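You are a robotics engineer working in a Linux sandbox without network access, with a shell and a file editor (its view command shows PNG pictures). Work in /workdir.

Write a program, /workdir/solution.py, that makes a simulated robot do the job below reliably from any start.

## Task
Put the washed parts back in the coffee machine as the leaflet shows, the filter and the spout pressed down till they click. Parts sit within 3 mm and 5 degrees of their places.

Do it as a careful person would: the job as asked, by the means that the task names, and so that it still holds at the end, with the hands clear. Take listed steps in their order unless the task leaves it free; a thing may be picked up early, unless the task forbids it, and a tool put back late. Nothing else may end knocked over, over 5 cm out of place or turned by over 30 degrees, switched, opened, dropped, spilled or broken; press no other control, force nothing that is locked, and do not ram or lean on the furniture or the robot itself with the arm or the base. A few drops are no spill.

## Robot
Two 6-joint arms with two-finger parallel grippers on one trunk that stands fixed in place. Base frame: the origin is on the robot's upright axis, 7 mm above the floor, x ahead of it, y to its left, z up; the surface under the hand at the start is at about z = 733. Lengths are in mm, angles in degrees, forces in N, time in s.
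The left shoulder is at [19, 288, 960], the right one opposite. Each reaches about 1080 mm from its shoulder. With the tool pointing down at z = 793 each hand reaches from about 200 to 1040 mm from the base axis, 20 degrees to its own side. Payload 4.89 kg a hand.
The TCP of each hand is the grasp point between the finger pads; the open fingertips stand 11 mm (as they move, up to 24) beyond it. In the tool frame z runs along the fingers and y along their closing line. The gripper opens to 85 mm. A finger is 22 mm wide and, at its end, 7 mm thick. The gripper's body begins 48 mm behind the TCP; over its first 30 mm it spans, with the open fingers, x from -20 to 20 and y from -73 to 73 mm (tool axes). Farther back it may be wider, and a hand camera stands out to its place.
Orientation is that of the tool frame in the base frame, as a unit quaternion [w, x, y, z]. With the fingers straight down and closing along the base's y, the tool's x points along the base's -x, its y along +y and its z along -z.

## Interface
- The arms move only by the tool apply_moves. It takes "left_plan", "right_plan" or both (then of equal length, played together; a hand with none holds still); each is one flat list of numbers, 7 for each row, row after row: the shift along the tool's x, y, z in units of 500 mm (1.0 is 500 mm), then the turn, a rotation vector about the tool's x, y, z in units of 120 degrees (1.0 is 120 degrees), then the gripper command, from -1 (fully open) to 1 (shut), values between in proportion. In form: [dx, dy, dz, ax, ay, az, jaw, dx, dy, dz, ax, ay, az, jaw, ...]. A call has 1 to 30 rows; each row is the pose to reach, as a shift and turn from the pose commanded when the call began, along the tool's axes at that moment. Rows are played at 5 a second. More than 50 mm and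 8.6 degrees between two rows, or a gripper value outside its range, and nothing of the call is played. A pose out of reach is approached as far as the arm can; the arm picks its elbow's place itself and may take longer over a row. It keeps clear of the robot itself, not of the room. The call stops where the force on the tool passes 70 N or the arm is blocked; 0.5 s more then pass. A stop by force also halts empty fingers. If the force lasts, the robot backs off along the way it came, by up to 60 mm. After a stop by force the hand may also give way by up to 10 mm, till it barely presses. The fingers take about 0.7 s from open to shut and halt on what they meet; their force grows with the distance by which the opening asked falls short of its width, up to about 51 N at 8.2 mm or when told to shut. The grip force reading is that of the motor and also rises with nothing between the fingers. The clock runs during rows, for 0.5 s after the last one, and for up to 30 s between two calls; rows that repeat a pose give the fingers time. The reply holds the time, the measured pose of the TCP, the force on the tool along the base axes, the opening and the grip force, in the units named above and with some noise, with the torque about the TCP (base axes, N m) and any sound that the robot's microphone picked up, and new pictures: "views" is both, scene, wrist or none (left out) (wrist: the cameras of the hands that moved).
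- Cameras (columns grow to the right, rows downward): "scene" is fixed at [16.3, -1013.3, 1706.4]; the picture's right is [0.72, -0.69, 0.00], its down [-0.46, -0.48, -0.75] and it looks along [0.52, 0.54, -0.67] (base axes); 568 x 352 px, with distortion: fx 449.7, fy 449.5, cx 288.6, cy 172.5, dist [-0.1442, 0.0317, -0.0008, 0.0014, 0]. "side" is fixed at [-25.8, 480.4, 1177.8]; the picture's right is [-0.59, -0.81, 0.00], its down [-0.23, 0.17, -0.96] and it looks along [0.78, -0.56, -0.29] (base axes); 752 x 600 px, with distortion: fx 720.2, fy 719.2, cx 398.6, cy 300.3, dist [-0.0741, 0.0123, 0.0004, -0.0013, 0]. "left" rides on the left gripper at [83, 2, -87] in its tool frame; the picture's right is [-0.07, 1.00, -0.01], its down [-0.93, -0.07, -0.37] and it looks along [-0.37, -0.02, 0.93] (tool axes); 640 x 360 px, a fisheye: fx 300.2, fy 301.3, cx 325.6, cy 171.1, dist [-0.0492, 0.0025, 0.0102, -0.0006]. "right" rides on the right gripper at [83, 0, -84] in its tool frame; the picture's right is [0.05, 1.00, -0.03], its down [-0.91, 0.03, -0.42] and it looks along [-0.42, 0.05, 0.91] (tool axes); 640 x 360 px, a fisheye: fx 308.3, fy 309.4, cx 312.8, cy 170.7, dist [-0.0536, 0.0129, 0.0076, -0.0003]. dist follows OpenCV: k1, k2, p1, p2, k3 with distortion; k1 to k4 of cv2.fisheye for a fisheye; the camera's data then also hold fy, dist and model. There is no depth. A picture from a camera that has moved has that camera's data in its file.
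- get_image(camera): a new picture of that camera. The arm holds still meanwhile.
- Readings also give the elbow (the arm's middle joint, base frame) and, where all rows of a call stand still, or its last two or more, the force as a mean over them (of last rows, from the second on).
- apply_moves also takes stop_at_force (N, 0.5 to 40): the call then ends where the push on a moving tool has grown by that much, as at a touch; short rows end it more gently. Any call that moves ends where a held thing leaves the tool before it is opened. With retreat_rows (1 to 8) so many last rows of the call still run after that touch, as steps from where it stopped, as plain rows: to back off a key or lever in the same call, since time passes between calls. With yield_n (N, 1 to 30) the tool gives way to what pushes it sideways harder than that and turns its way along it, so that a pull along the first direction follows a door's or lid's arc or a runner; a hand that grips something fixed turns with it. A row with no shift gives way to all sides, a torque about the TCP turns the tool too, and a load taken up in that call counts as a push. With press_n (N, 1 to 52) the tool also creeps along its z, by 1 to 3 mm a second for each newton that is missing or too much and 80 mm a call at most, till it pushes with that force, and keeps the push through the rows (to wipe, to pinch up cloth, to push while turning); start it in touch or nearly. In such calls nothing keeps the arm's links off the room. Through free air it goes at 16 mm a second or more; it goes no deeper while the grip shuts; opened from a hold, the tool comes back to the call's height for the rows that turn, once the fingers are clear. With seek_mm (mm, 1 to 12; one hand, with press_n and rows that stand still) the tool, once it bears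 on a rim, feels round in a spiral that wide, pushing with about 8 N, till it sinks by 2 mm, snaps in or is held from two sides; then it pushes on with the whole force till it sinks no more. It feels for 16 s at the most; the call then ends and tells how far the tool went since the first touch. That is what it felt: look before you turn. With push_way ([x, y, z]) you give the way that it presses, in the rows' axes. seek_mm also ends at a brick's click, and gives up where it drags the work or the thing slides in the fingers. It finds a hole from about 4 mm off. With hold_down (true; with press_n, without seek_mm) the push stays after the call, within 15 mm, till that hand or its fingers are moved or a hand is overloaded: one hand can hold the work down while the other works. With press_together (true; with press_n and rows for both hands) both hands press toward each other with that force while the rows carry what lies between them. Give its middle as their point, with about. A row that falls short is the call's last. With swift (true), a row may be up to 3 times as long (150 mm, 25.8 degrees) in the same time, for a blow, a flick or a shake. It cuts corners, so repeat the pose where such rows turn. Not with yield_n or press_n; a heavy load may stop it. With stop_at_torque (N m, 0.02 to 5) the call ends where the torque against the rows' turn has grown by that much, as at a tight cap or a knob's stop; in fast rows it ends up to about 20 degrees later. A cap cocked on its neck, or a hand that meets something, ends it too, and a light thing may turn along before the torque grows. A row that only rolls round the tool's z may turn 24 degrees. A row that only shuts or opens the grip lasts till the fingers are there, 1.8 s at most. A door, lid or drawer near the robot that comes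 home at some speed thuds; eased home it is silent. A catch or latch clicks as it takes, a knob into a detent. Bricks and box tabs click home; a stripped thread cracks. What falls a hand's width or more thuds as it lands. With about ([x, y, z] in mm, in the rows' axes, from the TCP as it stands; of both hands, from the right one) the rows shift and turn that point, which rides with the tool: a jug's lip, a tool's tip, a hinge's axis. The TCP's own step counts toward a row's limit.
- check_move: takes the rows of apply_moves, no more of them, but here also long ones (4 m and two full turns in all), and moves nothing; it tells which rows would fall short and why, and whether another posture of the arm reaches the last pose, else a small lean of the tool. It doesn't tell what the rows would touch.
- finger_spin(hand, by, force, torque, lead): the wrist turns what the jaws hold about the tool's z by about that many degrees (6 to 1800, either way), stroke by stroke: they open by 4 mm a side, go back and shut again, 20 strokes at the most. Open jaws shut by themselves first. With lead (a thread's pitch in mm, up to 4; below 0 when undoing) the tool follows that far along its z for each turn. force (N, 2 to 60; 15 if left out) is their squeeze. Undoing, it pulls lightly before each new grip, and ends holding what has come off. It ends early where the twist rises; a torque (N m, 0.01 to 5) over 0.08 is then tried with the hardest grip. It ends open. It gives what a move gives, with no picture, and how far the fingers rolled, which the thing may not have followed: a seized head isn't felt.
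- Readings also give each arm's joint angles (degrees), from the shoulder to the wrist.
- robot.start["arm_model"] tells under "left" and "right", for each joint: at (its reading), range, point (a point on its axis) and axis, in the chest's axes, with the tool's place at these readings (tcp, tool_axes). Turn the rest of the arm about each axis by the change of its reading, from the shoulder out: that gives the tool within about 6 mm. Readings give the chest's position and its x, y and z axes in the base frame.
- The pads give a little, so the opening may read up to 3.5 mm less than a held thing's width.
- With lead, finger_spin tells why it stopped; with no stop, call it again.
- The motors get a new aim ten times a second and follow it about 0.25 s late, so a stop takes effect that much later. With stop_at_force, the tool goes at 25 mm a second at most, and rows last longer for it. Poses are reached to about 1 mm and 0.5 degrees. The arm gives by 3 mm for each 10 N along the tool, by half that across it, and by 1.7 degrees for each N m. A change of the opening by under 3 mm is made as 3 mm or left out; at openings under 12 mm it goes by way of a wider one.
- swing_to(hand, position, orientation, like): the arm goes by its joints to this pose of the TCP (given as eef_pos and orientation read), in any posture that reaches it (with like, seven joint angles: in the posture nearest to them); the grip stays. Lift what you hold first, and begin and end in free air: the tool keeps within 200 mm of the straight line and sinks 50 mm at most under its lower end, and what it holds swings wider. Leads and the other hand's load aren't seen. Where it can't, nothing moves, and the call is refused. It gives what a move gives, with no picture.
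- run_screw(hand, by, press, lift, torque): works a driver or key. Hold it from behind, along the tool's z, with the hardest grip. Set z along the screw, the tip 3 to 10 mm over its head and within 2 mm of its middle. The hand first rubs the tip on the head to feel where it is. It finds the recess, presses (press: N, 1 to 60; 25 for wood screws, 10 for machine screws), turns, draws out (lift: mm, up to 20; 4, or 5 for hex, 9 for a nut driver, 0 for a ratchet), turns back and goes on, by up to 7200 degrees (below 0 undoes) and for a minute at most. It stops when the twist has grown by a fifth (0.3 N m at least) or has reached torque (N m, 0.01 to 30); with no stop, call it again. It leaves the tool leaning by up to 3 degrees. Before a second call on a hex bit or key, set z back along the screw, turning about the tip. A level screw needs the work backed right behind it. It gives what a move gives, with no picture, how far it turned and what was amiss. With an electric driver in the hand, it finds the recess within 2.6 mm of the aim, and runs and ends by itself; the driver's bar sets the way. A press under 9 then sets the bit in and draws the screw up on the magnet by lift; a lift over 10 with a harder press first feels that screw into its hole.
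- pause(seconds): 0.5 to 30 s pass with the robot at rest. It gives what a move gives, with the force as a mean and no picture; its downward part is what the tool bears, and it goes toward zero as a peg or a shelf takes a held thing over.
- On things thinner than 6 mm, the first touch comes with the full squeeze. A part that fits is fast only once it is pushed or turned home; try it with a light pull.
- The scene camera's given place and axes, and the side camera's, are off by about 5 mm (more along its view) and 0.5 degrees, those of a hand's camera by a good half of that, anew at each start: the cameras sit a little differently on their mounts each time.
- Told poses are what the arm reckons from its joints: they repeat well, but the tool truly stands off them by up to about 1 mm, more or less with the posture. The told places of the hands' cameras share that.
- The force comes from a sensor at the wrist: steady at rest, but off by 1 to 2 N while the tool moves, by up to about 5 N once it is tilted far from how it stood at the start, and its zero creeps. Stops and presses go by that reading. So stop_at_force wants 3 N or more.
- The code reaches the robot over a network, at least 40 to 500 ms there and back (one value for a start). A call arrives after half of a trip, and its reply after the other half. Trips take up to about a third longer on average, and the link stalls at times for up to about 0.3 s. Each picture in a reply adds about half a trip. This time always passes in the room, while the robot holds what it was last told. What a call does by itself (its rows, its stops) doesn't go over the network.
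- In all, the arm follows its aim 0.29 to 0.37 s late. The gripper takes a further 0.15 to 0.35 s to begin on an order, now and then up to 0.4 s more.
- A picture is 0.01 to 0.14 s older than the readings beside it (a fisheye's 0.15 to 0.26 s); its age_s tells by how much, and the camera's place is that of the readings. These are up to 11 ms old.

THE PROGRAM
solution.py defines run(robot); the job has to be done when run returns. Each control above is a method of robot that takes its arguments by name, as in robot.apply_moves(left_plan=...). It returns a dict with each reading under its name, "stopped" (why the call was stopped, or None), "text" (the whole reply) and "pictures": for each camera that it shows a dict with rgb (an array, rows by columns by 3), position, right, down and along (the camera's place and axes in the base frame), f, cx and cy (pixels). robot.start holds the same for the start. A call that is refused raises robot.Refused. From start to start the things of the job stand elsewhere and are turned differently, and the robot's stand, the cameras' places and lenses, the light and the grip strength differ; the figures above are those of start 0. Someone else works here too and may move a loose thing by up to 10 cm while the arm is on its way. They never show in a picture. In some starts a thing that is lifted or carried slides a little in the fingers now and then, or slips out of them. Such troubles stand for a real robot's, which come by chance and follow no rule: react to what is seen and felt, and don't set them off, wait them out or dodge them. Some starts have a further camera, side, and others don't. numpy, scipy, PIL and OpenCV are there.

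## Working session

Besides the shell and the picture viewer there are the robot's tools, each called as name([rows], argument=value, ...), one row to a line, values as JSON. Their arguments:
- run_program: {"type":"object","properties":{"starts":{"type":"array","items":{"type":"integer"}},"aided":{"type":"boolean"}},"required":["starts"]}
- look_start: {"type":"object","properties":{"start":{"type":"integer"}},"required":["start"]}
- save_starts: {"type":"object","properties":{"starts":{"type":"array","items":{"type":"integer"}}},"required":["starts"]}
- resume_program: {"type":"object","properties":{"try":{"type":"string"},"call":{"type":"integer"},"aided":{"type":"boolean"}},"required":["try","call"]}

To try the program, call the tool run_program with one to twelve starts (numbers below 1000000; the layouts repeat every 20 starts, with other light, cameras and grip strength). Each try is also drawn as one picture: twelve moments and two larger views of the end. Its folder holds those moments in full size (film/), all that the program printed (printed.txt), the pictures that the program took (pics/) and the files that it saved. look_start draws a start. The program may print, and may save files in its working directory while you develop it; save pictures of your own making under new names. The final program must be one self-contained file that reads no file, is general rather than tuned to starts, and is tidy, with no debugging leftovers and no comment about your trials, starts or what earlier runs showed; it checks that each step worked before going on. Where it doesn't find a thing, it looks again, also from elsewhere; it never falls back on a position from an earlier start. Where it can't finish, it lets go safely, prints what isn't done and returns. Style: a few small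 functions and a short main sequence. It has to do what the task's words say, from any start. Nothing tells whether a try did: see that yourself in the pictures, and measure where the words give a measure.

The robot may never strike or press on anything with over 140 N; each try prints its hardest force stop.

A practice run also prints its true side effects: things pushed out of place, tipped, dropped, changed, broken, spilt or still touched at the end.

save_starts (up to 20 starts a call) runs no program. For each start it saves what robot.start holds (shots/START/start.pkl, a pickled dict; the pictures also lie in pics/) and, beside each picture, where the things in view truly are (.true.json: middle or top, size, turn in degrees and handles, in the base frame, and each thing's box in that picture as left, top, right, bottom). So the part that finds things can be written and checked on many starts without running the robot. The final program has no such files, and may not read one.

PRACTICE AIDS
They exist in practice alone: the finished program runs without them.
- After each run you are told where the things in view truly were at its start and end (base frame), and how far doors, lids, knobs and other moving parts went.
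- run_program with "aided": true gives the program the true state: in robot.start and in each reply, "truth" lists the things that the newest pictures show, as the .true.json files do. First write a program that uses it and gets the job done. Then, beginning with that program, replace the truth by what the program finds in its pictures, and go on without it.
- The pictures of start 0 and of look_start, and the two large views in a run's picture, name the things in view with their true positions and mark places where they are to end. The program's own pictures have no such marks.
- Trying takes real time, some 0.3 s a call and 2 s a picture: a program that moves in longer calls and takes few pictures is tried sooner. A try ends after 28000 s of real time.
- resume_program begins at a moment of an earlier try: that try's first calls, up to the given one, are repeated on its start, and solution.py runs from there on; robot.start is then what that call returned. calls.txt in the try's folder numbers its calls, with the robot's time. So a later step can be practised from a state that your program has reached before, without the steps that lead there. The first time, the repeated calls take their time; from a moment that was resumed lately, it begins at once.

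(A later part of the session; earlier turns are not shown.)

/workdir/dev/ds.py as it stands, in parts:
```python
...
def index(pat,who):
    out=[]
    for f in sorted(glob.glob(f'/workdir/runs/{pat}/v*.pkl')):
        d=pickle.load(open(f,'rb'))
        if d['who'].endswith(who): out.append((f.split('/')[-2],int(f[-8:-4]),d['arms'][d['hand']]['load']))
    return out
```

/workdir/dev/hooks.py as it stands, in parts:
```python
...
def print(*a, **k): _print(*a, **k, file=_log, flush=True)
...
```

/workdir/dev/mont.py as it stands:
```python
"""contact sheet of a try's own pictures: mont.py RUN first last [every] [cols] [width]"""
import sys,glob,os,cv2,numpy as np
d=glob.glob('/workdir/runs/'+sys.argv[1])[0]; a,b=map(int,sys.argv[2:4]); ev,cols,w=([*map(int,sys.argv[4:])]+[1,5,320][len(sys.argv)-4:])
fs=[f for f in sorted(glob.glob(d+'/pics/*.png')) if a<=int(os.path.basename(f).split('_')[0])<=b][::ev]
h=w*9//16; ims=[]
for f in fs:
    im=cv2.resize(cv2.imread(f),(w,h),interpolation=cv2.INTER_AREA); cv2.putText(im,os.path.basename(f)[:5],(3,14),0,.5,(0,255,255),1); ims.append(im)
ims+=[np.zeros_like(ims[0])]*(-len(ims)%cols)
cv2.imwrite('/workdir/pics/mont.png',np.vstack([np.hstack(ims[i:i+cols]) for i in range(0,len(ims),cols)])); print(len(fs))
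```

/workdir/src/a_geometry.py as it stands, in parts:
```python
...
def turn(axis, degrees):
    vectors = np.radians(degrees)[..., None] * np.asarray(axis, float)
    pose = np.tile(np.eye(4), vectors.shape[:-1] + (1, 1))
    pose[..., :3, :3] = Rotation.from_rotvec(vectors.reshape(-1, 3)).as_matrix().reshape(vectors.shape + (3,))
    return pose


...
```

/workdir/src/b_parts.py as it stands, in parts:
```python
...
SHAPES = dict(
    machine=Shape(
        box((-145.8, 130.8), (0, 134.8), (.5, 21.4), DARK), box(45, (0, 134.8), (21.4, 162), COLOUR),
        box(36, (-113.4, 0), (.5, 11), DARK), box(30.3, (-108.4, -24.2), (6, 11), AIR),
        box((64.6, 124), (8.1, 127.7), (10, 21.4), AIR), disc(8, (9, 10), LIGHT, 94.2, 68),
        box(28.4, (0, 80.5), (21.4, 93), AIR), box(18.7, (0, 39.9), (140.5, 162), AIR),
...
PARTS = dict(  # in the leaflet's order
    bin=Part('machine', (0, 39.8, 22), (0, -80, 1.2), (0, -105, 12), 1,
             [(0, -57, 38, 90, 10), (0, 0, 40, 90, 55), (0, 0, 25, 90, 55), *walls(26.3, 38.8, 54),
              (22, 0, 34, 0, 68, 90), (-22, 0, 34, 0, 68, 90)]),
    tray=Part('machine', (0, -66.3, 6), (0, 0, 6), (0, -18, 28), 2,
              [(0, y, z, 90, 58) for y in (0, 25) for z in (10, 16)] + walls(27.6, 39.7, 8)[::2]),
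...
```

View /workdir/pics/mont.png

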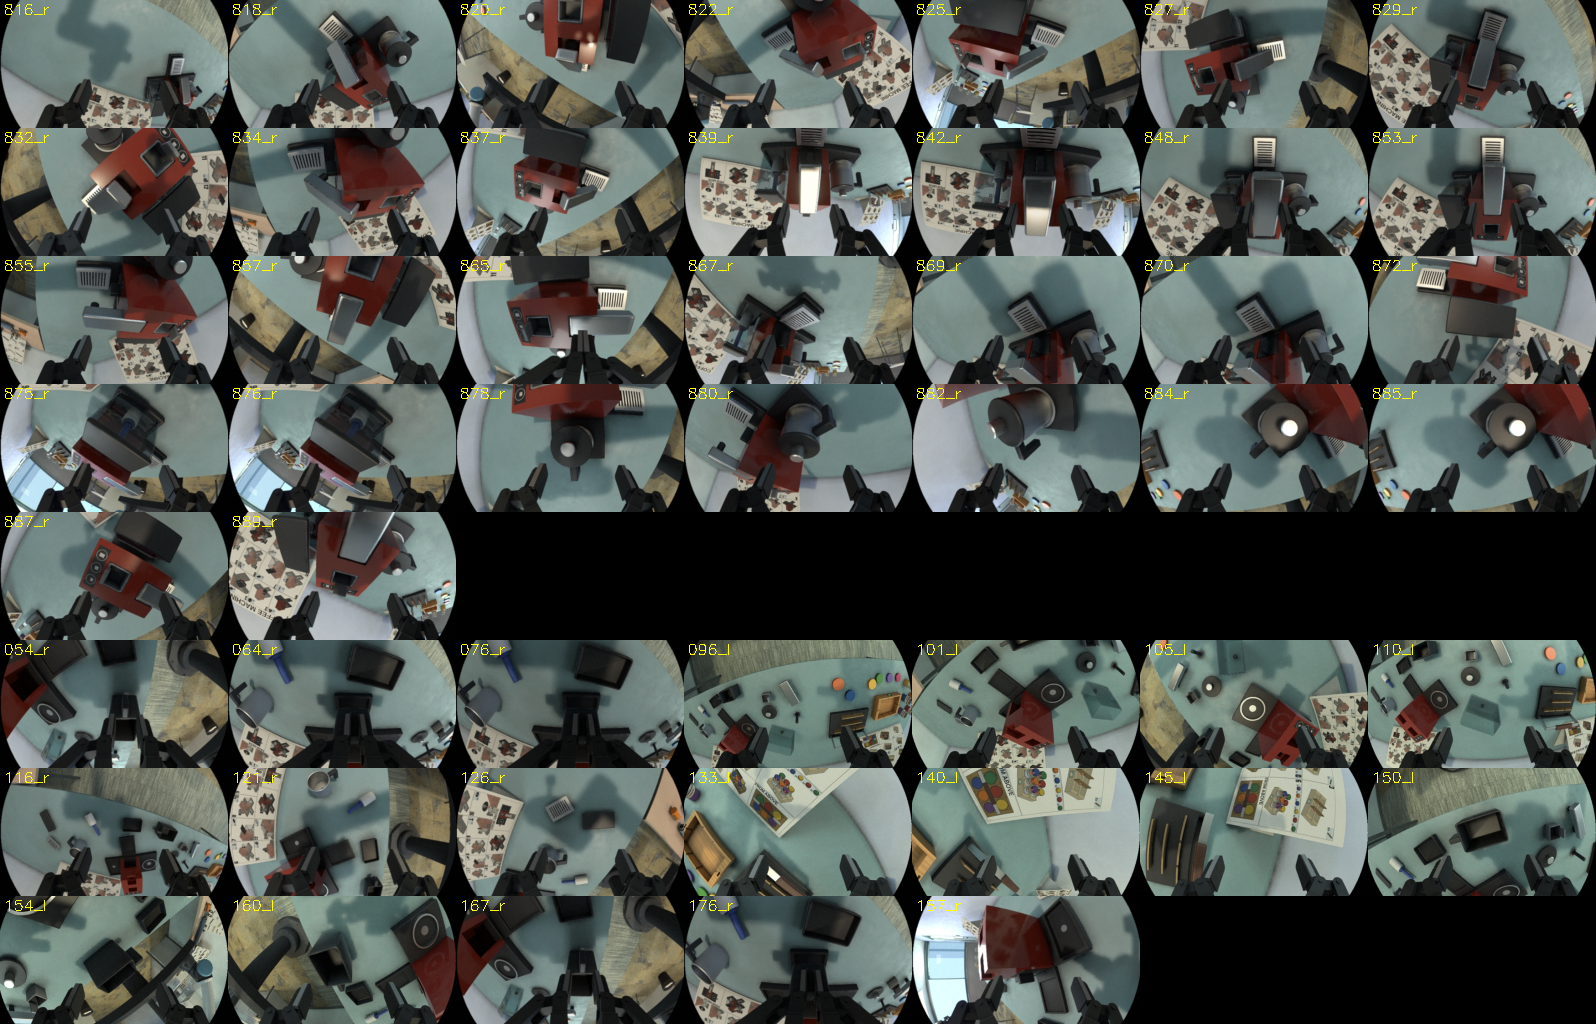

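run_program(starts=[4014,4015,4016,4017,4018,4019], aided=false)

```text
start 4014: the program ran to its end; ended at 1563 s after 448 calls; force stops 0; side effects: none; picture: runs/040_start4014/film.png
truly, at the start (base frame, mm): capsule bin middle [903.0, 332.0, 776.0], turned -129.0 degrees; drip tray middle [783.0, 235.0, 753.0], turned 96.0 degrees; cup grid middle [788.0, -535.0, 750.0], turned 166.0 degrees; water tank middle [958.0, -339.0, 805.0], turned 155.0 degrees; tank lid middle [711.0, -305.0, 750.0], turned -41.0 degrees; milk frother jug middle [1066.0, 118.0, 782.0], turned 42.0 degrees; frother whisk middle [696.0, -29.0, 775.0], turned -156.0 degrees; frother lid middle [684.0, -166.0, 757.0], turned 180.0 degrees; capsule holder middle [727.0, 38.0, 768.0], turned -3.0 degrees; water filter middle [814.0, -345.0, 759.0], turned -154.0 degrees; coffee spout middle [812.0, 137.0, 763.0], turned 166.0 degrees; orange tin lid middle [793.0, 474.0, 749.0], turned -137.0 degrees
truly, at the end (base frame, mm): capsule bin middle [891.0, -100.0, 798.0], turned -138.0 degrees; drip tray middle [827.0, -29.0, 759.0], turned 42.0 degrees; cup grid middle [827.0, -28.0, 772.0], turned 42.0 degrees; water tank middle [848.0, -192.0, 815.0], turned -138.0 degrees; tank lid middle [848.0, -192.0, 879.0], turned 42.0 degrees; milk frother jug middle [1005.0, -48.0, 804.0], turned -137.0 degrees; frother whisk middle [993.0, -59.0, 801.0], turned 109.0 degrees; frother lid middle [993.0, -59.0, 853.0], turned 107.0 degrees; capsule holder middle [928.0, -141.0, 900.0], turned -138.0 degrees; water filter middle [848.0, -192.0, 810.0], turned -122.0 degrees; coffee spout middle [863.0, -70.0, 883.0], turned -138.0 degrees; spring plug middle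 [402.0, -769.0, 768.0], turned 176.0 degrees; blind roller middle [151.0, -729.0, 770.0], turned 176.0 degrees; plug rest middle [402.0, -769.0, 750.0], turned -4.0 degrees; roller rest middle [151.0, -729.0, 748.0], turned 176.0 degrees

start 4015: the program ran to its end; ended at 1446 s after 461 calls; force stops 0; side effects: none; picture: runs/040_start4015/film.png
truly, at the start (base frame, mm): capsule bin middle [880.0, 111.0, 780.0], turned 170.0 degrees; drip tray middle [636.0, -590.0, 757.0], turned 95.0 degrees; cup grid middle [642.0, -231.0, 754.0], turned -18.0 degrees; water tank middle [882.0, -394.0, 809.0], turned -67.0 degrees; tank lid middle [731.0, -388.0, 754.0], turned 100.0 degrees; milk frother jug middle [644.0, -71.0, 786.0], turned 87.0 degrees; frother whisk middle [734.0, 239.0, 779.0], turned 48.0 degrees; frother lid middle [712.0, 88.0, 761.0], turned 175.0 degrees; capsule holder middle [637.0, 99.0, 772.0], turned 78.0 degrees; water filter middle [575.0, -414.0, 763.0], turned -149.0 degrees; coffee spout middle [894.0, 256.0, 767.0], turned -84.0 degrees; coffee machine middle [833.0, -176.0, 827.0], turned -51.0 degrees
truly, at the end (base frame, mm): capsule bin middle [851.0, -170.0, 802.0], turned -51.0 degrees; drip tray middle [779.0, -231.0, 763.0], turned 129.0 degrees; cup grid middle [780.0, -231.0, 776.0], turned -50.0 degrees; water tank middle [942.0, -219.0, 819.0], turned -51.0 degrees; tank lid middle [942.0, -219.0, 883.0], turned 129.0 degrees; milk frother jug middle [807.0, -53.0, 808.0], turned -51.0 degrees; frother whisk middle [818.0, -66.0, 805.0], turned 99.0 degrees; frother lid middle [817.0, -66.0, 857.0], turned 28.0 degrees; capsule holder middle [895.0, -134.0, 904.0], turned -50.0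 degrees; water filter middle [942.0, -219.0, 815.0], turned -145.0 degrees; coffee spout middle [821.0, -196.0, 888.0], turned -51.0 degrees; spring plug middle [327.0, -832.0, 772.0], turned 173.0 degrees; plug rest middle [328.0, -832.0, 754.0], turned -7.0 degrees

start 4016: the program ran to its end; ended at 1212 s after 384 calls; force stops 0; side effects: none; picture: runs/040_start4016/film.png
truly, at the start (base frame, mm): capsule bin middle [745.0, 192.0, 765.0], turned -101.0 degrees; drip tray middle [730.0, -271.0, 742.0], turned 76.0 degrees; cup grid middle [890.0, 238.0, 738.0], turned 58.0 degrees; water tank middle [1018.0, 270.0, 793.0], turned -45.0 degrees; tank lid middle [825.0, -551.0, 738.0], turned 99.0 degrees; milk frother jug middle [857.0, -355.0, 771.0], turned -93.0 degrees; frother whisk middle [873.0, 152.0, 764.0], turned -69.0 degrees; frother lid middle [969.0, -408.0, 746.0], turned 148.0 degrees; capsule holder middle [760.0, 299.0, 757.0], turned -110.0 degrees; water filter middle [670.0, -402.0, 748.0], turned -115.0 degrees; coffee spout middle [701.0, 35.0, 752.0], turned -176.0 degrees; coffee machine middle [882.0, -89.0, 812.0], turned -102.0 degrees
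truly, at the end (base frame, mm): capsule bin middle [898.0, -101.0, 787.0], turned -102.0 degrees; drip tray middle [806.0, -80.0, 748.0], turned 78.0 degrees; cup grid middle [806.0, -80.0, 760.0], turned 78.0 degrees; water tank middle [917.0, -201.0, 803.0], turned -102.0 degrees; tank lid middle [917.0, -201.0, 867.0], turned 78.0 degrees; milk frother jug middle [961.0, 8.0, 793.0], turned -104.0 degrees; frother whisk middle [958.0, -8.0, 790.0], turned -76.0 degrees; frother lid middle [957.0, -8.0, 842.0], turned 171.0 degrees; capsule holder middle [953.0, -112.0, 889.0], turned -102.0 degrees; water filter middle [917.0, -201.0, 799.0], turned -115.0 degrees; coffee spout middle [859.0, -92.0, 872.0], turned -102.0 degrees; spring plug middle [403.0, -763.0, 756.0], turned 174.0 degrees; blind roller middle [153.0, -718.0, 759.0], turned 174.0 degrees; plug rest middle [403.0, -763.0, 739.0], turned -6.0 degrees; roller rest middle [153.0, -718.0, 736.0], turned 174.0 degrees

start 4017: the program ran to its end; ended at 1482 s after 442 calls; force stops 0; side effects: none; picture: runs/040_start4017/film.png
truly, at the start (base frame, mm): capsule bin middle [652.0, -28.0, 772.0], turned -67.0 degrees; drip tray middle [788.0, -341.0, 749.0], turned -157.0 degrees; cup grid middle [653.0, -300.0, 746.0], turned -35.0 degrees; water tank middle [940.0, -312.0, 801.0], turned 85.0 degrees; tank lid middle [899.0, -442.0, 746.0], turned 81.0 degrees; milk frother jug middle [1051.0, 128.0, 778.0], turned 169.0 degrees; frother whisk middle [769.0, 294.0, 771.0], turned -127.0 degrees; frother lid middle [868.0, 399.0, 753.0], turned 175.0 degrees; capsule holder middle [722.0, 328.0, 764.0], turned -112.0 degrees; water filter middle [813.0, -255.0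, 755.0], turned -175.0 degrees; coffee spout middle [769.0, 173.0, 759.0], turned -36.0 degrees; orange tin lid middle [776.0, 469.0, 745.0], turned -96.0 degrees; blue tin lid middle [771.0, 593.0, 745.0], turned -74.0 degrees; short divider middle [971.0, 504.0, 762.0], turned -47.0 degrees; yellow tin lid middle [858.0, 622.0, 745.0], turned -108.0 degrees
truly, at the end (base frame, mm): capsule bin middle [870.0, -57.0, 794.0], turned -69.0 degrees; drip tray middle [782.0, -92.0, 755.0], turned -68.0 degrees; cup grid middle [782.0, -92.0, 768.0], turned -69.0 degrees; water tank middle [941.0, -130.0, 811.0], turned 111.0 degrees; tank lid middle [941.0, -130.0, 875.0], turned 111.0 degrees; milk frother jug middle [862.0, 69.0, 800.0], turned -67.0 degrees; frother whisk middle [868.0, 54.0, 797.0], turned -114.0 degrees; frother lid middle [868.0, 54.0, 849.0], turned -79.0 degrees; capsule holder middle [922.0, -37.0, 896.0], turned -69.0 degrees; water filter middle [941.0, -130.0, 806.0], turned -82.0 degrees; coffee spout middle [833.0, -73.0, 879.0], turned -68.0 degrees; spring plug middle [394.0, -742.0, 764.0], turned 176.0 degrees; plug rest middle [395.0, -742.0, 746.0], turned -4.0 degrees; blind roller middle [143.0, -704.0, 766.0], turned 176.0 degrees; roller rest middle [143.0, -704.0, 744.0], turned 176.0 degrees

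start 4018: the program ran to its end; ended at 1150 s after 379 calls; force stops 0; side effects: none; picture: runs/040_start4018/film.png
truly, at the start (base frame, mm): capsule bin middle [688.0, -20.0, 766.0], turned -68.0 degrees; drip tray middle [715.0, -351.0, 743.0], turned -5.0 degrees; cup grid middle [655.0, -143.0, 740.0], turned 14.0 degrees; water tank middle [888.0, -374.0, 795.0], turned -119.0 degrees; tank lid middle [668.0, -480.0, 740.0], turned 102.0 degrees; milk frother jug middle [708.0, 282.0, 772.0], turned -87.0 degrees; frother whisk middle [866.0, 214.0, 765.0], turned 73.0 degrees; frother lid middle [905.0, 70.0, 747.0], turned -111.0 degrees; capsule holder middle [993.0, 109.0, 758.0], turned 169.0 degrees; water filter middle [915.0, -516.0, 749.0], turned -100.0 degrees; coffee spout middle [699.0, 140.0, 753.0], turned 62.0 degrees
truly, at the end (base frame, mm): capsule bin middle [868.0, -142.0, 788.0], turned -113.0 degrees; drip tray middle [782.0, -105.0, 749.0], turned 67.0 degrees; cup grid middle [783.0, -105.0, 762.0], turned 67.0 degrees; water tank middle [868.0, -245.0, 805.0], turned -113.0 degrees; tank lid middle [868.0, -245.0, 869.0], turned 67.0 degrees; milk frother jug middle [952.0, -49.0, 794.0], turned -114.0 degrees; frother whisk middle [945.0, -64.0, 791.0], turned 59.0 degrees; frother lid middle [945.0, -64.0, 844.0], turned -111.0 degrees; capsule holder middle [921.0, -165.0, 890.0], turned -113.0 degrees; water filter middle [868.0, -245.0, 801.0], turned -112.0 degrees; coffee spout middle [832.0, -127.0, 874.0], turned -113.0 degrees; spring plug middle [347.0, -780.0, 758.0], turned 173.0 degrees; plug rest middle [347.0, -780.0, 740.0], turned -7.0 degrees

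start 4019: the program ran to its end; ended at 1623 s after 491 calls; force stops 0; side effects: none; picture: runs/040_start4019/film.png
truly, at the start (base frame, mm): capsule bin middle [702.0, 76.0, 772.0], turned -78.0 degrees; drip tray middle [717.0, -245.0, 749.0], turned -86.0 degrees; cup grid middle [866.0, 251.0, 746.0], turned -146.0 degrees; water tank middle [1024.0, 222.0, 801.0], turned -126.0 degrees; tank lid middle [906.0, -376.0, 746.0], turned 103.0 degrees; milk frother jug middle [849.0, -498.0, 778.0], turned 33.0 degrees; frother whisk middle [636.0, -69.0, 771.0], turned -44.0 degrees; frother lid middle [665.0, -163.0, 753.0], turned -74.0 degrees; capsule holder middle [794.0, 359.0, 764.0], turned -54.0 degrees; water filter middle [691.0, 198.0, 755.0], turned -116.0 degrees; coffee spout middle [732.0, -433.0, 759.0], turned 27.0 degrees
truly, at the end (base frame, mm): capsule bin middle [864.0, -64.0, 794.0], turned -106.0 degrees; drip tray middle [774.0, -37.0, 755.0], turned -106.0 degrees; cup grid middle [774.0, -37.0, 768.0], turned -106.0 degrees; water tank middle [875.0, -165.0, 811.0], turned -106.0 degrees; tank lid middle [874.0, -165.0, 875.0], turned 74.0 degrees; milk frother jug middle [937.0, 40.0, 800.0], turned -107.0 degrees; frother whisk middle [932.0, 23.0, 797.0], turned -19.0 degrees; frother lid middle [932.0, 24.0, 850.0], turned -58.0 degrees; capsule holder middle [918.0, -80.0, 896.0], turned -106.0 degrees; water filter middle [875.0, -165.0, 807.0], turned -106.0 degrees; coffee spout middle [825.0, -52.0, 880.0], turned -106.0 degrees; spring plug middle [402.0, -731.0, 764.0], turned -172.0 degrees; plug rest middle [403.0, -731.0, 746.0], turned 8.0 degrees; blind roller middle [189.0, -758.0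, 766.0], turned -179.0 degrees; roller rest middle [189.0, -758.0, 744.0], turned -179.0 degrees
```

```bash
cd /workdir; for d in runs/040_*; do echo $d: $(cat $d/printed.txt | head -5); done; cat src/b_parts.py | sed -n 1,95p
```

```text
runs/040_start4014:
runs/040_start4015:
runs/040_start4016:
runs/040_start4017:
runs/040_start4018:
runs/040_start4019:
# ---------------------------------------------------------------- the machine and its parts

COUNTER = 740  # its rough height
MACHINE_TOP = np.array([28, 52, 162])  # a bare spot, away from the buttons
JUG_HANDLE = np.array([-68, 0, 50])
SPOUT_FEET = box(10, (24.2, 40), (0, 20), DARK), disc(7, (0, 20), DARK, 0, -36.7)  # its plug and its nozzle
SHAPES = dict(
    machine=Shape(
        box((-145.8, 130.8), (0, 134.8), (.5, 21.4), DARK), box(45, (0, 134.8), (21.4, 162), COLOUR),
        box(36, (-113.4, 0), (.5, 11), DARK), box(30.3, (-108.4, -24.2), (6, 11), AIR),
        box((64.6, 124), (8.1, 127.7), (10, 21.4), AIR), disc(8, (9, 10), LIGHT, 94.2, 68),
        box(28.4, (0, 80.5), (21.4, 93), AIR), box(18.7, (0, 39.9), (140.5, 162), AIR),
        box(10.3, (11.5, 28.3), (120, 140.5), AIR), box(19.5, (65.5, 104.5), (132, 162), AIR),
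        disc(39.6, (21.4, 29.7), LIGHT, -103, 68), disc(35.6, (21.4, 29.7), AIR, -103, 68),
        disc(11, (20.4, 21.4), LIGHT, -103, 68), box(35, (110.4, 130.3), (161, 162), DARK)),
    leaflet=Shape(box(210, (0, 2), (0, 303.5), LIGHT)),
    bin=Shape(box(27.5, 40, (0, 68), DARK), box(25, 37.7, (3, 68), AIR), box(5.1, (-61, -40), (29, 65), DARK),
              fillets=(4, 1.5, 3)),
    tray=Shape(box(29, 41, (0, 22), DARK), box(26.2, 38.4, (2.5, 22), AIR), fillets=(5, 1.5, 2.5)),
    grid=Shape(box(25.2, 37.2, (0, 6), DARK), box(29, 41, (6, 15), LIGHT),
               *(box(20, (y - 1.5, y + 1.5), (14, 15), DARK) for y in np.linspace(-30, 30, 9))),
    tank=Shape(box(29, 59, (0, 125), GLASS), box(26.4, 56.4, (4, 125), AIR), disc(6.8, (4, 15.5), DARK),
               fillets=(5, 1.5, 2)),
    filter=Shape(disc(17, (0, 49.5), LIGHT), disc(12, (49.5, 54.5), COLOUR), disc(6.4, (54.5, 108), COLOUR),
                 disc(7.2, (0, 14), AIR), fillets=(0, 1.5, 0)),
    tank_lid=Shape(box(25.3, 55.3, (0, 6), DARK), box(29, 59, (6, 14.6), DARK), fillets=(3, 3.5, 3)),
    jug=Shape(disc(35, (0, 80), LIGHT), disc(32, (4, 80), AIR), box((-68, -35), 6.8, (60, 72.5), DARK),
              box((-68, -55.6), 6.8, (24, 60), DARK), fillets=(2, 0, 2)),
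    whisk=Shape(disc(16, (2.2, 6.7), LIGHT), disc(11, (0, 8.3), DARK), disc(6, (8.3, 66), DARK), fillets=(0, 1.5, 0)),
    frother_lid=Shape(disc(31, (0, 5.7), DARK), disc(36, (5.7, 10), DARK), disc(11, (10, 30), LIGHT),
                      fillets=(0, 2, 1)),
    holder=Shape(box(19, 19, (0, 30), LIGHT), box(16.6, 16.6, (3, 30), AIR), box(11, (13.2, 19), (30, 52), LIGHT),
                 fillets=(2, 0, 2)),
    spout=Shape(box(18, 50.4, (20, 42), LIGHT), box(14.8, 47.2, (41, 42), COLOUR), *SPOUT_FEET, fillets=(3, 3.5, 2.5)))


class Hold(NamedTuple):
    """A point of a part to which the pads reach, the bearing and the slant of their faces, and the width between."""
    x: float
    y: float
    z: float
    bearing: float
    width: int
    slant: float = 0


@dataclass
class Part:
    base: str  # the thing that it sits in
    seat: tuple  # its place, in that thing's frame
    mouth: tuple  # from there to where it just enters its seat
    entry: tuple  # from there to where it is well clear of the machine
    symmetry: int  # how many turns about its upright look alike
    holds: list  # each as in Hold
    button: tuple = None  # where it is pressed till it clicks


def walls(x, y, z):
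    return [(x, 0, z, 90, 3), (-x, 0, z, 90, 3), (0, y, z, 0, 3), (0, -y, z, 0, 3)]


ROUND = 0
PARTS = dict(  # in the leaflet's order
    bin=Part('machine', (0, 39.8, 22), (0, -80, 1.2), (0, -105, 12), 1,
             [(0, -57, 38, 90, 10), (0, 0, 40, 90, 55), (0, 0, 25, 90, 55), *walls(26.3, 38.8, 54),
              (22, 0, 34, 0, 68, 90), (-22, 0, 34, 0, 68, 90)]),
    tray=Part('machine', (0, -66.3, 6), (0, 0, 6), (0, -18, 28), 2,
              [(0, y, z, 90, 58) for y in (0, 25) for z in (10, 16)] + walls(27.6, 39.7, 8)[::2]),
    grid=Part('tray', (0, 0, 16), (0, 0, 6), (0, -18, 28), 2,
              [(0, y, z, 90, 58) for y in (0, 25) for z in (6.5, 12.5)]),
    tank=Part('machine', (94.3, 67.9, 10), (0, 0, 12), (6, 0, 30), 2,
              [(0, y, z, 90, 58) for y, z in ((0, 100), (0, 116), (30, 65), (0, 25))]
              + walls(27.7, 57.7, 102)[::2] + walls(27.7, 57.7, 92)[::2]),
    filter=Part('tank', (0, 0, 4), (0, 0, 12), (0, 0, 136), ROUND,
                [(0, 0, 93, 0, 13), (0, 0, 84, 0, 13), (0, 0, 22, 0, 34)], (0, 0, 108)),
    tank_lid=Part('tank', (0, 0, 119), (0, 0, 6), (14, 0, 28), 2,
                  [(0, y, z, 90, 58) for y in (0, 35) for z in (6.5, 12.5)]),
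    jug=Part('machine', (-103, 68, 22), (0, 0, 8), (0, 0, 26), 1,
             [(0, 0, 30, 0, 70), (-54, 0, 50, 0, 14), *((0, 0, 52, bearing, 70) for bearing in range(-60, 61, 20)),
              *((*turn(Z, bearing)[:2, 1] * 33, 60, bearing, 5) for bearing in range(135, 406, 15))]),
    whisk=Part('jug', (0, 0, 4), (0, 0, 12), (0, 0, 90), ROUND,
               [(0, 0, 54, 0, 12), (0, 0, 46, 0, 12), (8, 0, 22, 0, 12), (9, 0, 36, 0, 12)]),
    frother_lid=Part('jug', (0, 0, 74), (0, 0, 6), (0, 0, 26), ROUND, [(0, 0, 12, 0, 22), (0, 0, 13, 0, 72)]),
    holder=Part('machine', (0, 85, 132), (0, 0, 30), (0, 0, 46), 1,
                [(0, 16, 33, 90, 22), (0, 16, 33, 0, 6), (0, 0, 8, 90, 38), (0, 0, 8, 0, 38), (0, 0, 22, 90, 38)]),
    spout=Part('machine', (0, -12.2, 120), (0, 0, 20), (0, 0, 58), 1,
               [(0, y, z, 90, 36) for y in (-30, -7, 30) for z in (21, 38)] + [(x, -3, 31, 0, 22, 90) for x in (-3, 3)],
               (0, 32, 42)))
```

```bash
cd /workdir && python3 - <<'E'
import glob,os,json,numpy as np
for d in sorted(glob.glob('runs/03[89]_*')+glob.glob('runs/040_*')):
    P=[(int(os.path.basename(f).split('_')[0]),np.array(json.load(open(f))['position'])) for f in sorted(glob.glob(d+'/pics/*_right.json'))]
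    ref=[p for n,p in P if 25<n<50]
    hits=[n for n,p in P if n>50 and min(np.linalg.norm(p-r) for r in ref)<15]
    tours=[n for i,n in enumerate(hits) if i==0 or n-hits[i-1]>15]
    print(d[-4:],P[-1][0],tours,len(hits))
E
```

```text
4000 450 [] 0
4001 499 [135] 3
4002 473 [208] 6
4003 408 [] 0
4004 237 [] 0
4005 468 [] 0
4006 431 [] 0
4007 889 [] 0
4008 635 [] 0
4009 448 [210] 1
4010 432 [] 0
4011 479 [] 0
4012 432 [] 0
4013 471 [] 0
4014 504 [224] 4
4015 515 [] 0
4016 434 [] 0
4017 495 [] 0
4018 429 [] 0
4019 546 [317] 7
```

```bash
cd /workdir && cat > dev/tours.py <<'E'
import glob,os,json,sys,numpy as np
for d in sorted(sum((glob.glob('/workdir/runs/'+g) for g in sys.argv[1:]),[])):
    P=sorted((int(os.path.basename(f).split('_')[0]),os.path.basename(f).split('_')[1][0],json.load(open(f))['position']) for f in glob.glob(d+'/pics/*.json'))
    P=[p for p in P if p[0]>6]; ref=np.array([p[2] for p in P[:14] if p[1]=='l'])
    hits=[n for n,h,p in P[14:] if h=='l' and np.linalg.norm(ref-p,axis=1).min()<40]
    groups=[]
    for n in hits:
        if groups and n-groups[-1][-1]<12: groups[-1].append(n)
        else: groups.append([n])
    s=''.join(h if i and n-P[i-1][0]<=4 else '|'+h for i,(n,h,p) in enumerate(P)); import re
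    idx=[P[len(s[:m.start()].replace('|',''))][0] for m in re.finditer(r'l{6,7}r{6,7}',s)]
    print(d[-4:],P[-1][0],[g[0] for g in groups if len(g)>2],idx[1:])
E
python3 dev/tours.py '038*' '039*' '040*'
cat > dev/meas.py <<'E'
import sys,numpy as np
sys.path.insert(0,'/workdir'); import solution as S
# order: bin tray grid tank tank_lid jug whisk frother_lid holder filter spout
D={
4000:"838 -116 803 -99,745 -100 764 -99,745 -100 777 81,862 -215 820 -99,862 -215 884 81,896 -4 809 -99,893 -20 806 0,893 -21 858 0,893 -125 905 -100,862 -215 815 0,798 -110 888 -99",
4001:"865 -122 796 -107,774 -93 757 73,774 -93 770 73,874 -223 813 -107,873 -223 877 73,937 -20 802 -106,932 -36 799 0,932 -36 851 0,918 -138 898 -108,874 -223 808 0,826 -110 881 -108",
4002:"874 12 793 -85,781 3 754 -85,781 3 766 96,923 -78 809 -84,923 -79 873 96,903 134 799 -85,905 117 796 0,905 117 848 0,930 16 895 -84,923 -78 805 0,835 8 878 -85",
4003:"836 -258 800 -99,744 -242 761 -100,744 -242 773 81,860 -358 816 -99,860 -357 880 -99,895 -146 806 -99,893 -163 803 0,892 -163 855 0,892 -268 902 -99,860 -358 812 0,797 -252 885 -99",
4004:"865 30 797 -80,772 14 758 -80,772 14 771 100,920 -56 814 -80,919 -56 878 -80,885 154 803 -81,888 137 800 0,888 137 852 0,921 39 899 -81,920 -56 810 0,825 23 883 -80",
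4005:"855 -48 795 -145,802 29 756 35,802 29 768 -145,801 -134 811 35,801 -134 875 -145,975 -13 801 -145,961 -22 798 0,961 -22 850 0,888 -95 897 -146,801 -134 807 0,832 -15 880 -145",
4006:"736 -504 804 -86,642 -510 765 -86,642 -510 777 94,781 -596 820 -86,781 -596 884 -86,768 -383 810 -85,769 -400 807 0,769 -399 859 0,792 -501 906 -86,781 -596 816 0,696 -507 889 -86",
4007:"869 -69 793 -68,781 -105 754 112,781 -105 766 -68,940 -142 809 113,940 -142 873 112,860 55 799 -66,866 40 796 0,866 40 848 0,920 -48 895 -67,940 -142 805 0,831 -84 878 -68",
4008:"837 -166 791 -64,752 -208 752 116,752 -208 764 116,913 -233 807 116,913 -234 871 -64,820 -42 797 -64,827 -57 794 0,827 -57 846 0,887 -141 893 -64,913 -233 803 0,800 -184 876 -64",
4009:"847 -132 801 -92,752 -128 762 -92,752 -128 775 88,882 -228 818 -92,881 -228 882 -92,890 -15 807 -92,890 -31 804 0,889 -31 858 0,903 -135 903 -92,882 -228 813 0,806 -131 886 -92",
4010:"878 -62 790 -77,787 -83 751 102,786 -82 764 102,938 -146 807 102,938 -146 871 103,893 63 796 -78,896 47 793 0,896 47 845 0,934 -51 892 -77,938 -146 803 0,840 -71 876 -78",
4011:"837 -14 799 -33,786 -92 760 146,785 -92 773 -34,938 -34 816 -34,938 -34 880 146,761 86 805 -33,775 76 802 0,775 77 854 0,869 33 901 -34,938 -34 811 0,815 -47 884 -34",
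4012:"889 -127 795 -96,796 -116 756 84,795 -116 769 84,918 -224 812 84,918 -224 876 -96,940 -12 801 -96,939 -28 798 0,938 -28 850 0,945 -132 897 -96,918 -224 807 0,849 -122 880 -96",
4013:"881 -44 802 -78,788 -62 763 -78,788 -63 775 -79,939 -128 818 -78,938 -128 882 -78,895 81 808 -79,897 65 805 0,898 65 857 0,936 -32 904 -78,939 -128 814 0,841 -52 887 -78",
4014:"891 -100 798 -138,827 -29 759 42,827 -28 772 42,848 -192 815 -138,848 -192 879 42,1005 -48 804 -137,993 -59 801 0,993 -59 853 0,928 -141 900 -138,848 -192 810 0,863 -70 883 -138",
4015:"851 -170 802 -51,779 -231 763 129,780 -231 776 -50,942 -219 819 -51,942 -219 883 129,807 -53 808 -51,818 -66 805 0,817 -66 857 0,895 -134 904 -50,942 -219 815 0,821 -196 888 -51",
4016:"898 -101 787 -102,806 -80 748 78,806 -80 760 78,917 -201 803 -102,917 -201 867 78,961 8 793 -104,958 -8 790 0,957 -8 842 0,953 -112 889 -102,917 -201 799 0,859 -92 872 -102",
4017:"870 -57 794 -69,782 -92 755 -68,782 -92 768 -69,941 -130 811 111,941 -130 875 111,862 69 800 -67,868 54 797 0,868 54 849 0,922 -37 896 -69,941 -130 806 0,833 -73 879 -68",
4018:"868 -142 788 -113,782 -105 749 67,783 -105 762 67,868 -245 805 -113,868 -245 869 67,952 -49 794 -114,945 -64 791 0,945 -64 844 0,921 -165 890 -113,868 -245 801 0,832 -127 874 -113",
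4019:"864 -64 794 -106,774 -37 755 -106,774 -37 768 -106,875 -165 811 -106,874 -165 875 74,937 40 800 -107,932 23 797 0,932 24 850 0,918 -80 896 -106,875 -165 807 0,825 -52 880 -106"}
N='bin tray grid tank tank_lid jug whisk frother_lid holder filter spout'.split()
def seat(n): return np.zeros(3) if n=='machine' else seat(S.PARTS[n].base)+S.PARTS[n].seat
L=np.array([seat(n)+S.SHAPES[n].centre for n in N]); R=[]
for s,t in D.items():
    A=np.array([r.split() for r in t.split(',')],float); P=A[:,:3]
    a,b=[(v[:,0]+1j*v[:,1]) for v in (L-L.mean(0),P-P.mean(0))]; yaw=np.degrees(np.angle((b*a.conj()).sum()))
    r=(P-P.mean(0))@S.turn(S.Z,yaw)[:3,:3]-(L-L.mean(0)); R.append(r); e=np.linalg.norm(r,axis=1)
    y=np.array([abs((A[i,3]-yaw+180/k)%(360/k)-180/k) if (k:=S.PARTS[n].symmetry) else 0 for i,n in enumerate(N)])
    print(s,'%.1f mm %s; %.1f deg %s'%(e.max(),N[e.argmax()],y.max(),N[y.argmax()]))
print(dict(zip(N,np.mean(R,0).round(1).tolist())))
E
OMP_NUM_THREADS=1 python3 dev/meas.py
```

```text
4000 450 [] []
4001 499 [118] [118]
4002 509 [192] [192]
4003 408 [] []
4004 416 [] []
4005 468 [] []
4006 431 [] []
4007 889 [] [96, 319, 492, 618, 698, 788]
4008 635 [] [278, 505]
4009 448 [] []
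4010 432 [] []
4011 479 [] [61]
4012 432 [] []
4013 471 [246] [246]
4014 504 [208] [208]
4015 515 [] [146]
4016 434 [] []
4017 495 [] [95]
4018 429 [] []
4019 546 [301] [301]
4000 0.9 mm grid; 0.8 deg holder
4001 1.0 mm whisk; 1.4 deg jug
4002 1.7 mm bin; 0.7 deg tank
4003 1.5 mm bin; 0.5 deg bin
4004 1.2 mm bin; 0.6 deg grid
4005 1.4 mm whisk; 0.9 deg holder
4006 0.9 mm bin; 1.5 deg jug
4007 1.0 mm jug; 1.9 deg jug
4008 0.9 mm tank; 0.1 deg tank_lid
4009 1.9 mm frother_lid; 0.3 deg bin
4010 2.0 mm bin; 0.7 deg bin
4011 1.6 mm bin; 1.0 deg bin
4012 1.5 mm tray; 0.0 deg bin
4013 1.2 mm tray; 0.8 deg jug
4014 1.3 mm grid; 0.6 deg jug
4015 1.6 mm bin; 0.7 deg grid
4016 1.1 mm frother_lid; 2.0 deg jug
4017 1.4 mm spout; 1.2 deg jug
4018 1.9 mm bin; 0.8 deg jug
4019 1.1 mm bin; 0.8 deg bin
{'bin': [-0.1, -0.8, -0.1], 'tray': [-0.2, 0.5, -0.1], 'grid': [-0.2, 0.4, -0.0], 'tank': [-0.2, 0.1, -0.0], 'tank_lid': [-0.2, -0.2, 0.2], 'jug': [0.2, -0.1, -0.1], 'whisk': [0.4, -0.1, -0.1], 'frother_lid': [0.3, -0.2, 0.1], 'holder': [0.0, -0.2, -0.1], 'filter': [-0.2, 0.1, 0.1], 'spout': [0.1, 0.5, 0.1]}
```

```bash
cd /workdir && python3 - <<'E'
import glob,os,cv2,numpy as np
ev=[(4001,118),(4002,192),(4007,319),(4007,492),(4008,278),(4008,505),(4011,61),(4013,246),(4014,208),(4015,146),(4017,95),(4019,301)]
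rows=[]
for s,n in ev:
    fs=sorted(glob.glob(glob.glob(f'runs/0[34]*_start{s}')[0]+'/pics/*.png')); N=[int(os.path.basename(f).split('_')[0]) for f in fs]; i=N.index(n)
    r=[]
    for k in (i-2,i-1,i+15,i+17,i+19):
        im=cv2.resize(cv2.imread(fs[k]),(320,180),interpolation=cv2.INTER_AREA); cv2.putText(im,f'{s} '+os.path.basename(fs[k])[:5],(3,14),0,.5,(0,255,255),1); r.append(im)
    rows.append(np.hstack(r)); print(s,N[i-4:i+1])
cv2.imwrite('pics/inc1.png',np.vstack(rows[:6])); cv2.imwrite('pics/inc2.png',np.vstack(rows[6:]))
E
```

```text
4001 [99, 103, 106, 109, 118]
4002 [156, 164, 172, 187, 192]
4007 [303, 305, 307, 315, 319]
4007 [474, 476, 478, 482, 492]
4008 [263, 266, 268, 272, 278]
4008 [484, 491, 495, 497, 505]
4011 [39, 42, 45, 55, 61]
4013 [231, 233, 235, 241, 246]
4014 [187, 190, 193, 200, 208]
4015 [129, 132, 136, 139, 146]
4017 [78, 82, 84, 88, 95]
4019 [286, 288, 290, 293, 301]
```

View /workdir/pics/inc1.png

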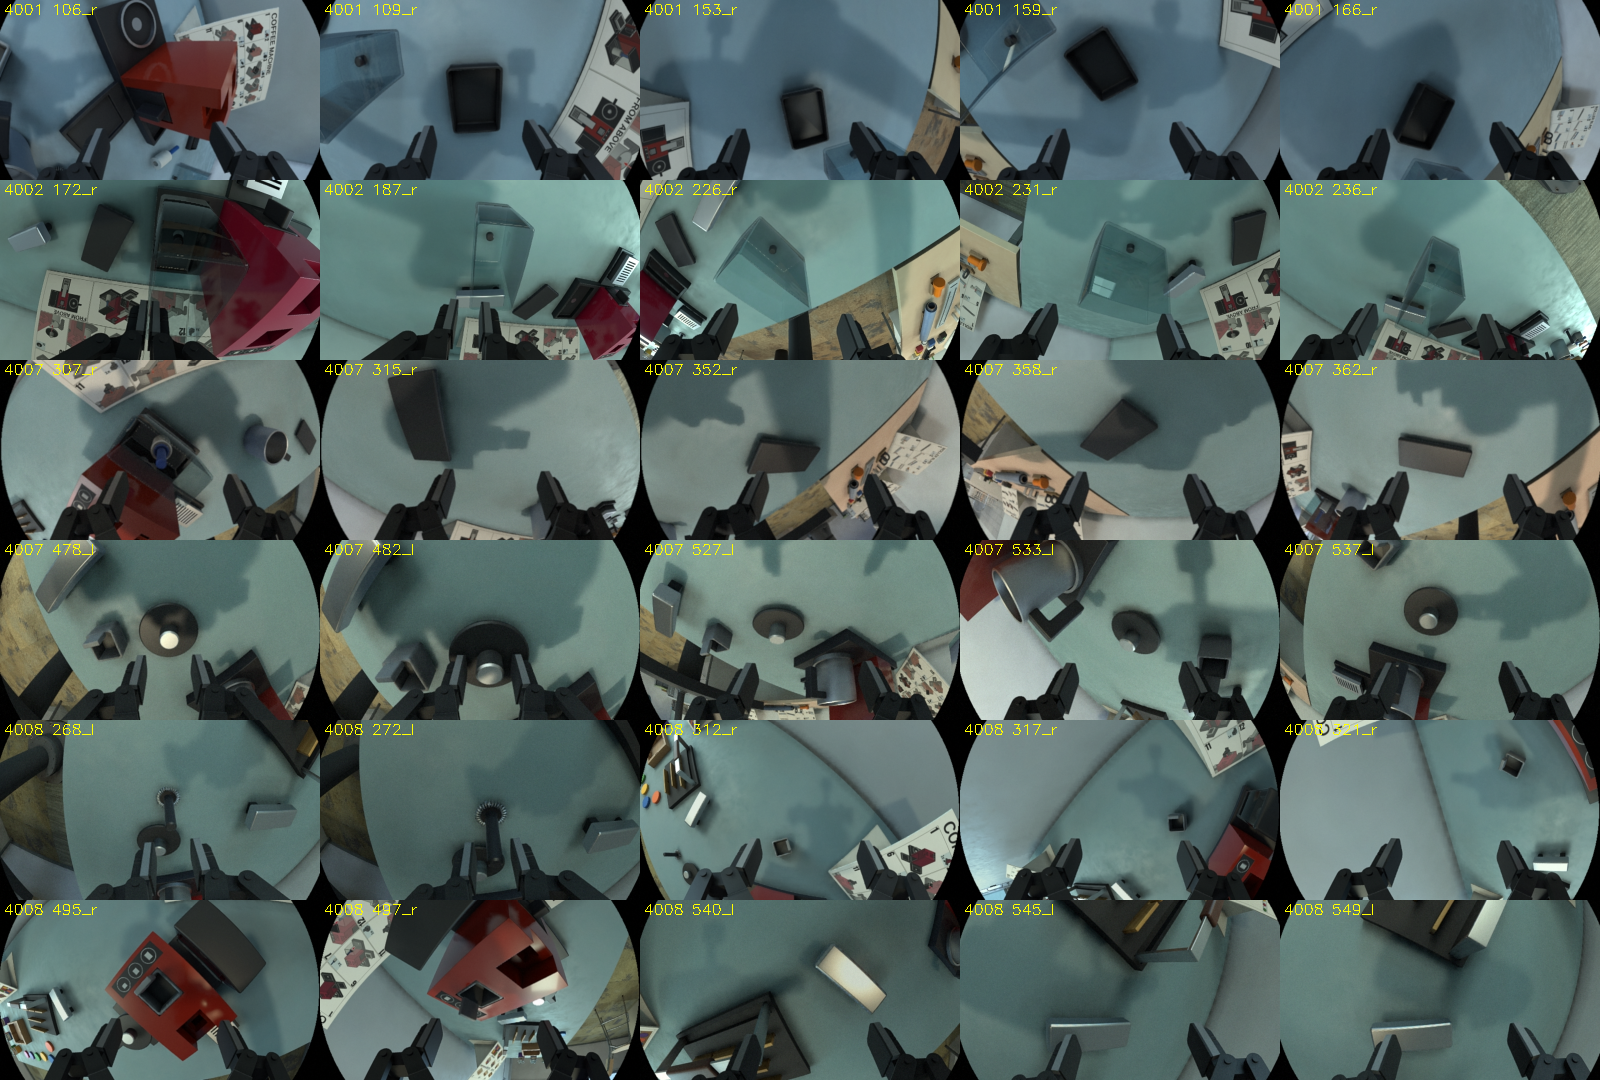

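View /workdir/pics/inc2.png

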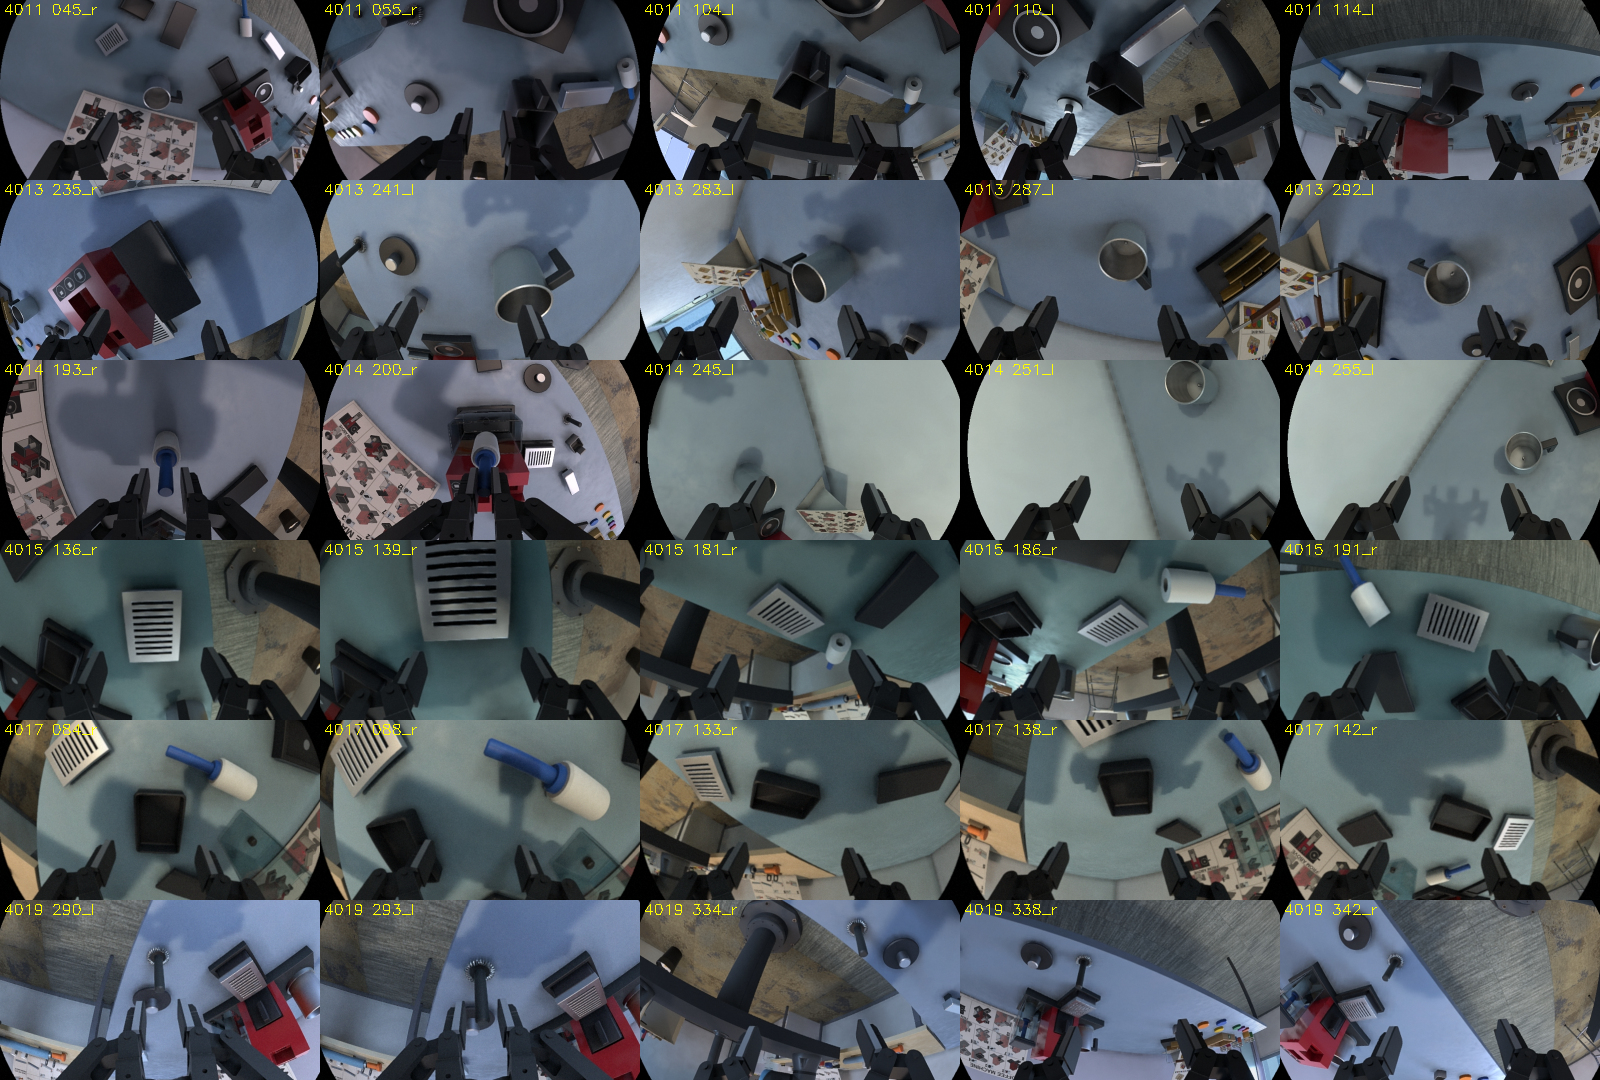

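```bash
cd /workdir && python3 dev/mont.py 040_start4014 257 330 2 5 320; sed -n 165,185p runs/040_start4014/calls.txt | tr '\n' ';'; md5sum solution.py runs/040_start4019/solution.py
```

```text
9
165 564.1 s apply_moves;166 568.4 s apply_moves;167 570.0 s apply_moves;168 573.6 s apply_moves;169 575.2 s apply_moves;170 578.5 s apply_moves;171 580.1 s apply_moves;172 584.7 s apply_moves;173 586.4 s apply_moves;174 590.0 s apply_moves;175 591.6 s apply_moves;176 595.2 s apply_moves;177 596.9 s apply_moves;178 602.1 s apply_moves;179 603.9 s apply_moves;180 609.3 s apply_moves;181 613.1 s apply_moves;182 615.8 s apply_moves;183 619.4 s apply_moves;184 621.0 s apply_moves;185 624.2 s apply_moves;ae97b2919ab058ad7aa791483352d801  solution.py
ae97b2919ab058ad7aa791483352d801  runs/040_start4019/solution.py
```

View /workdir/pics/mont.png

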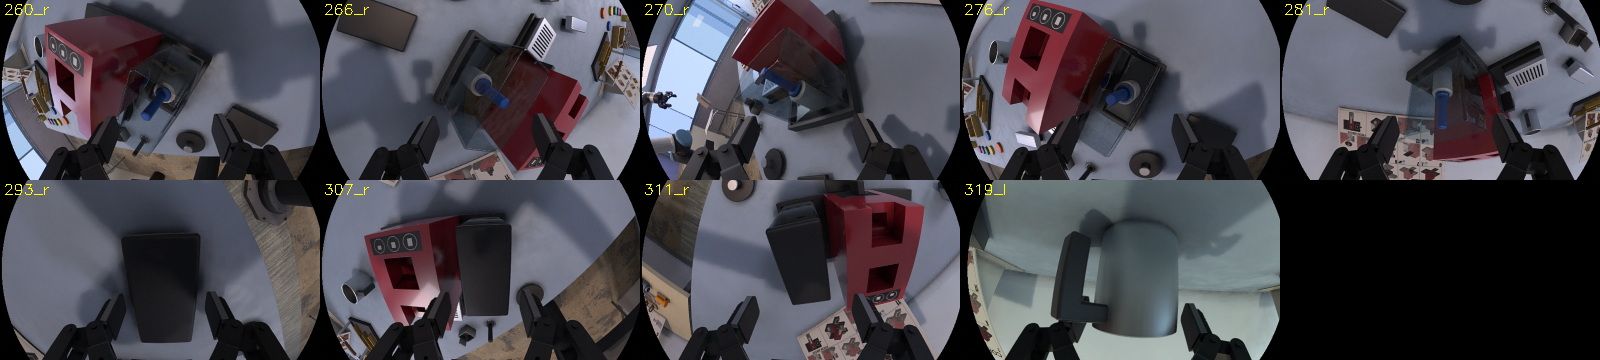

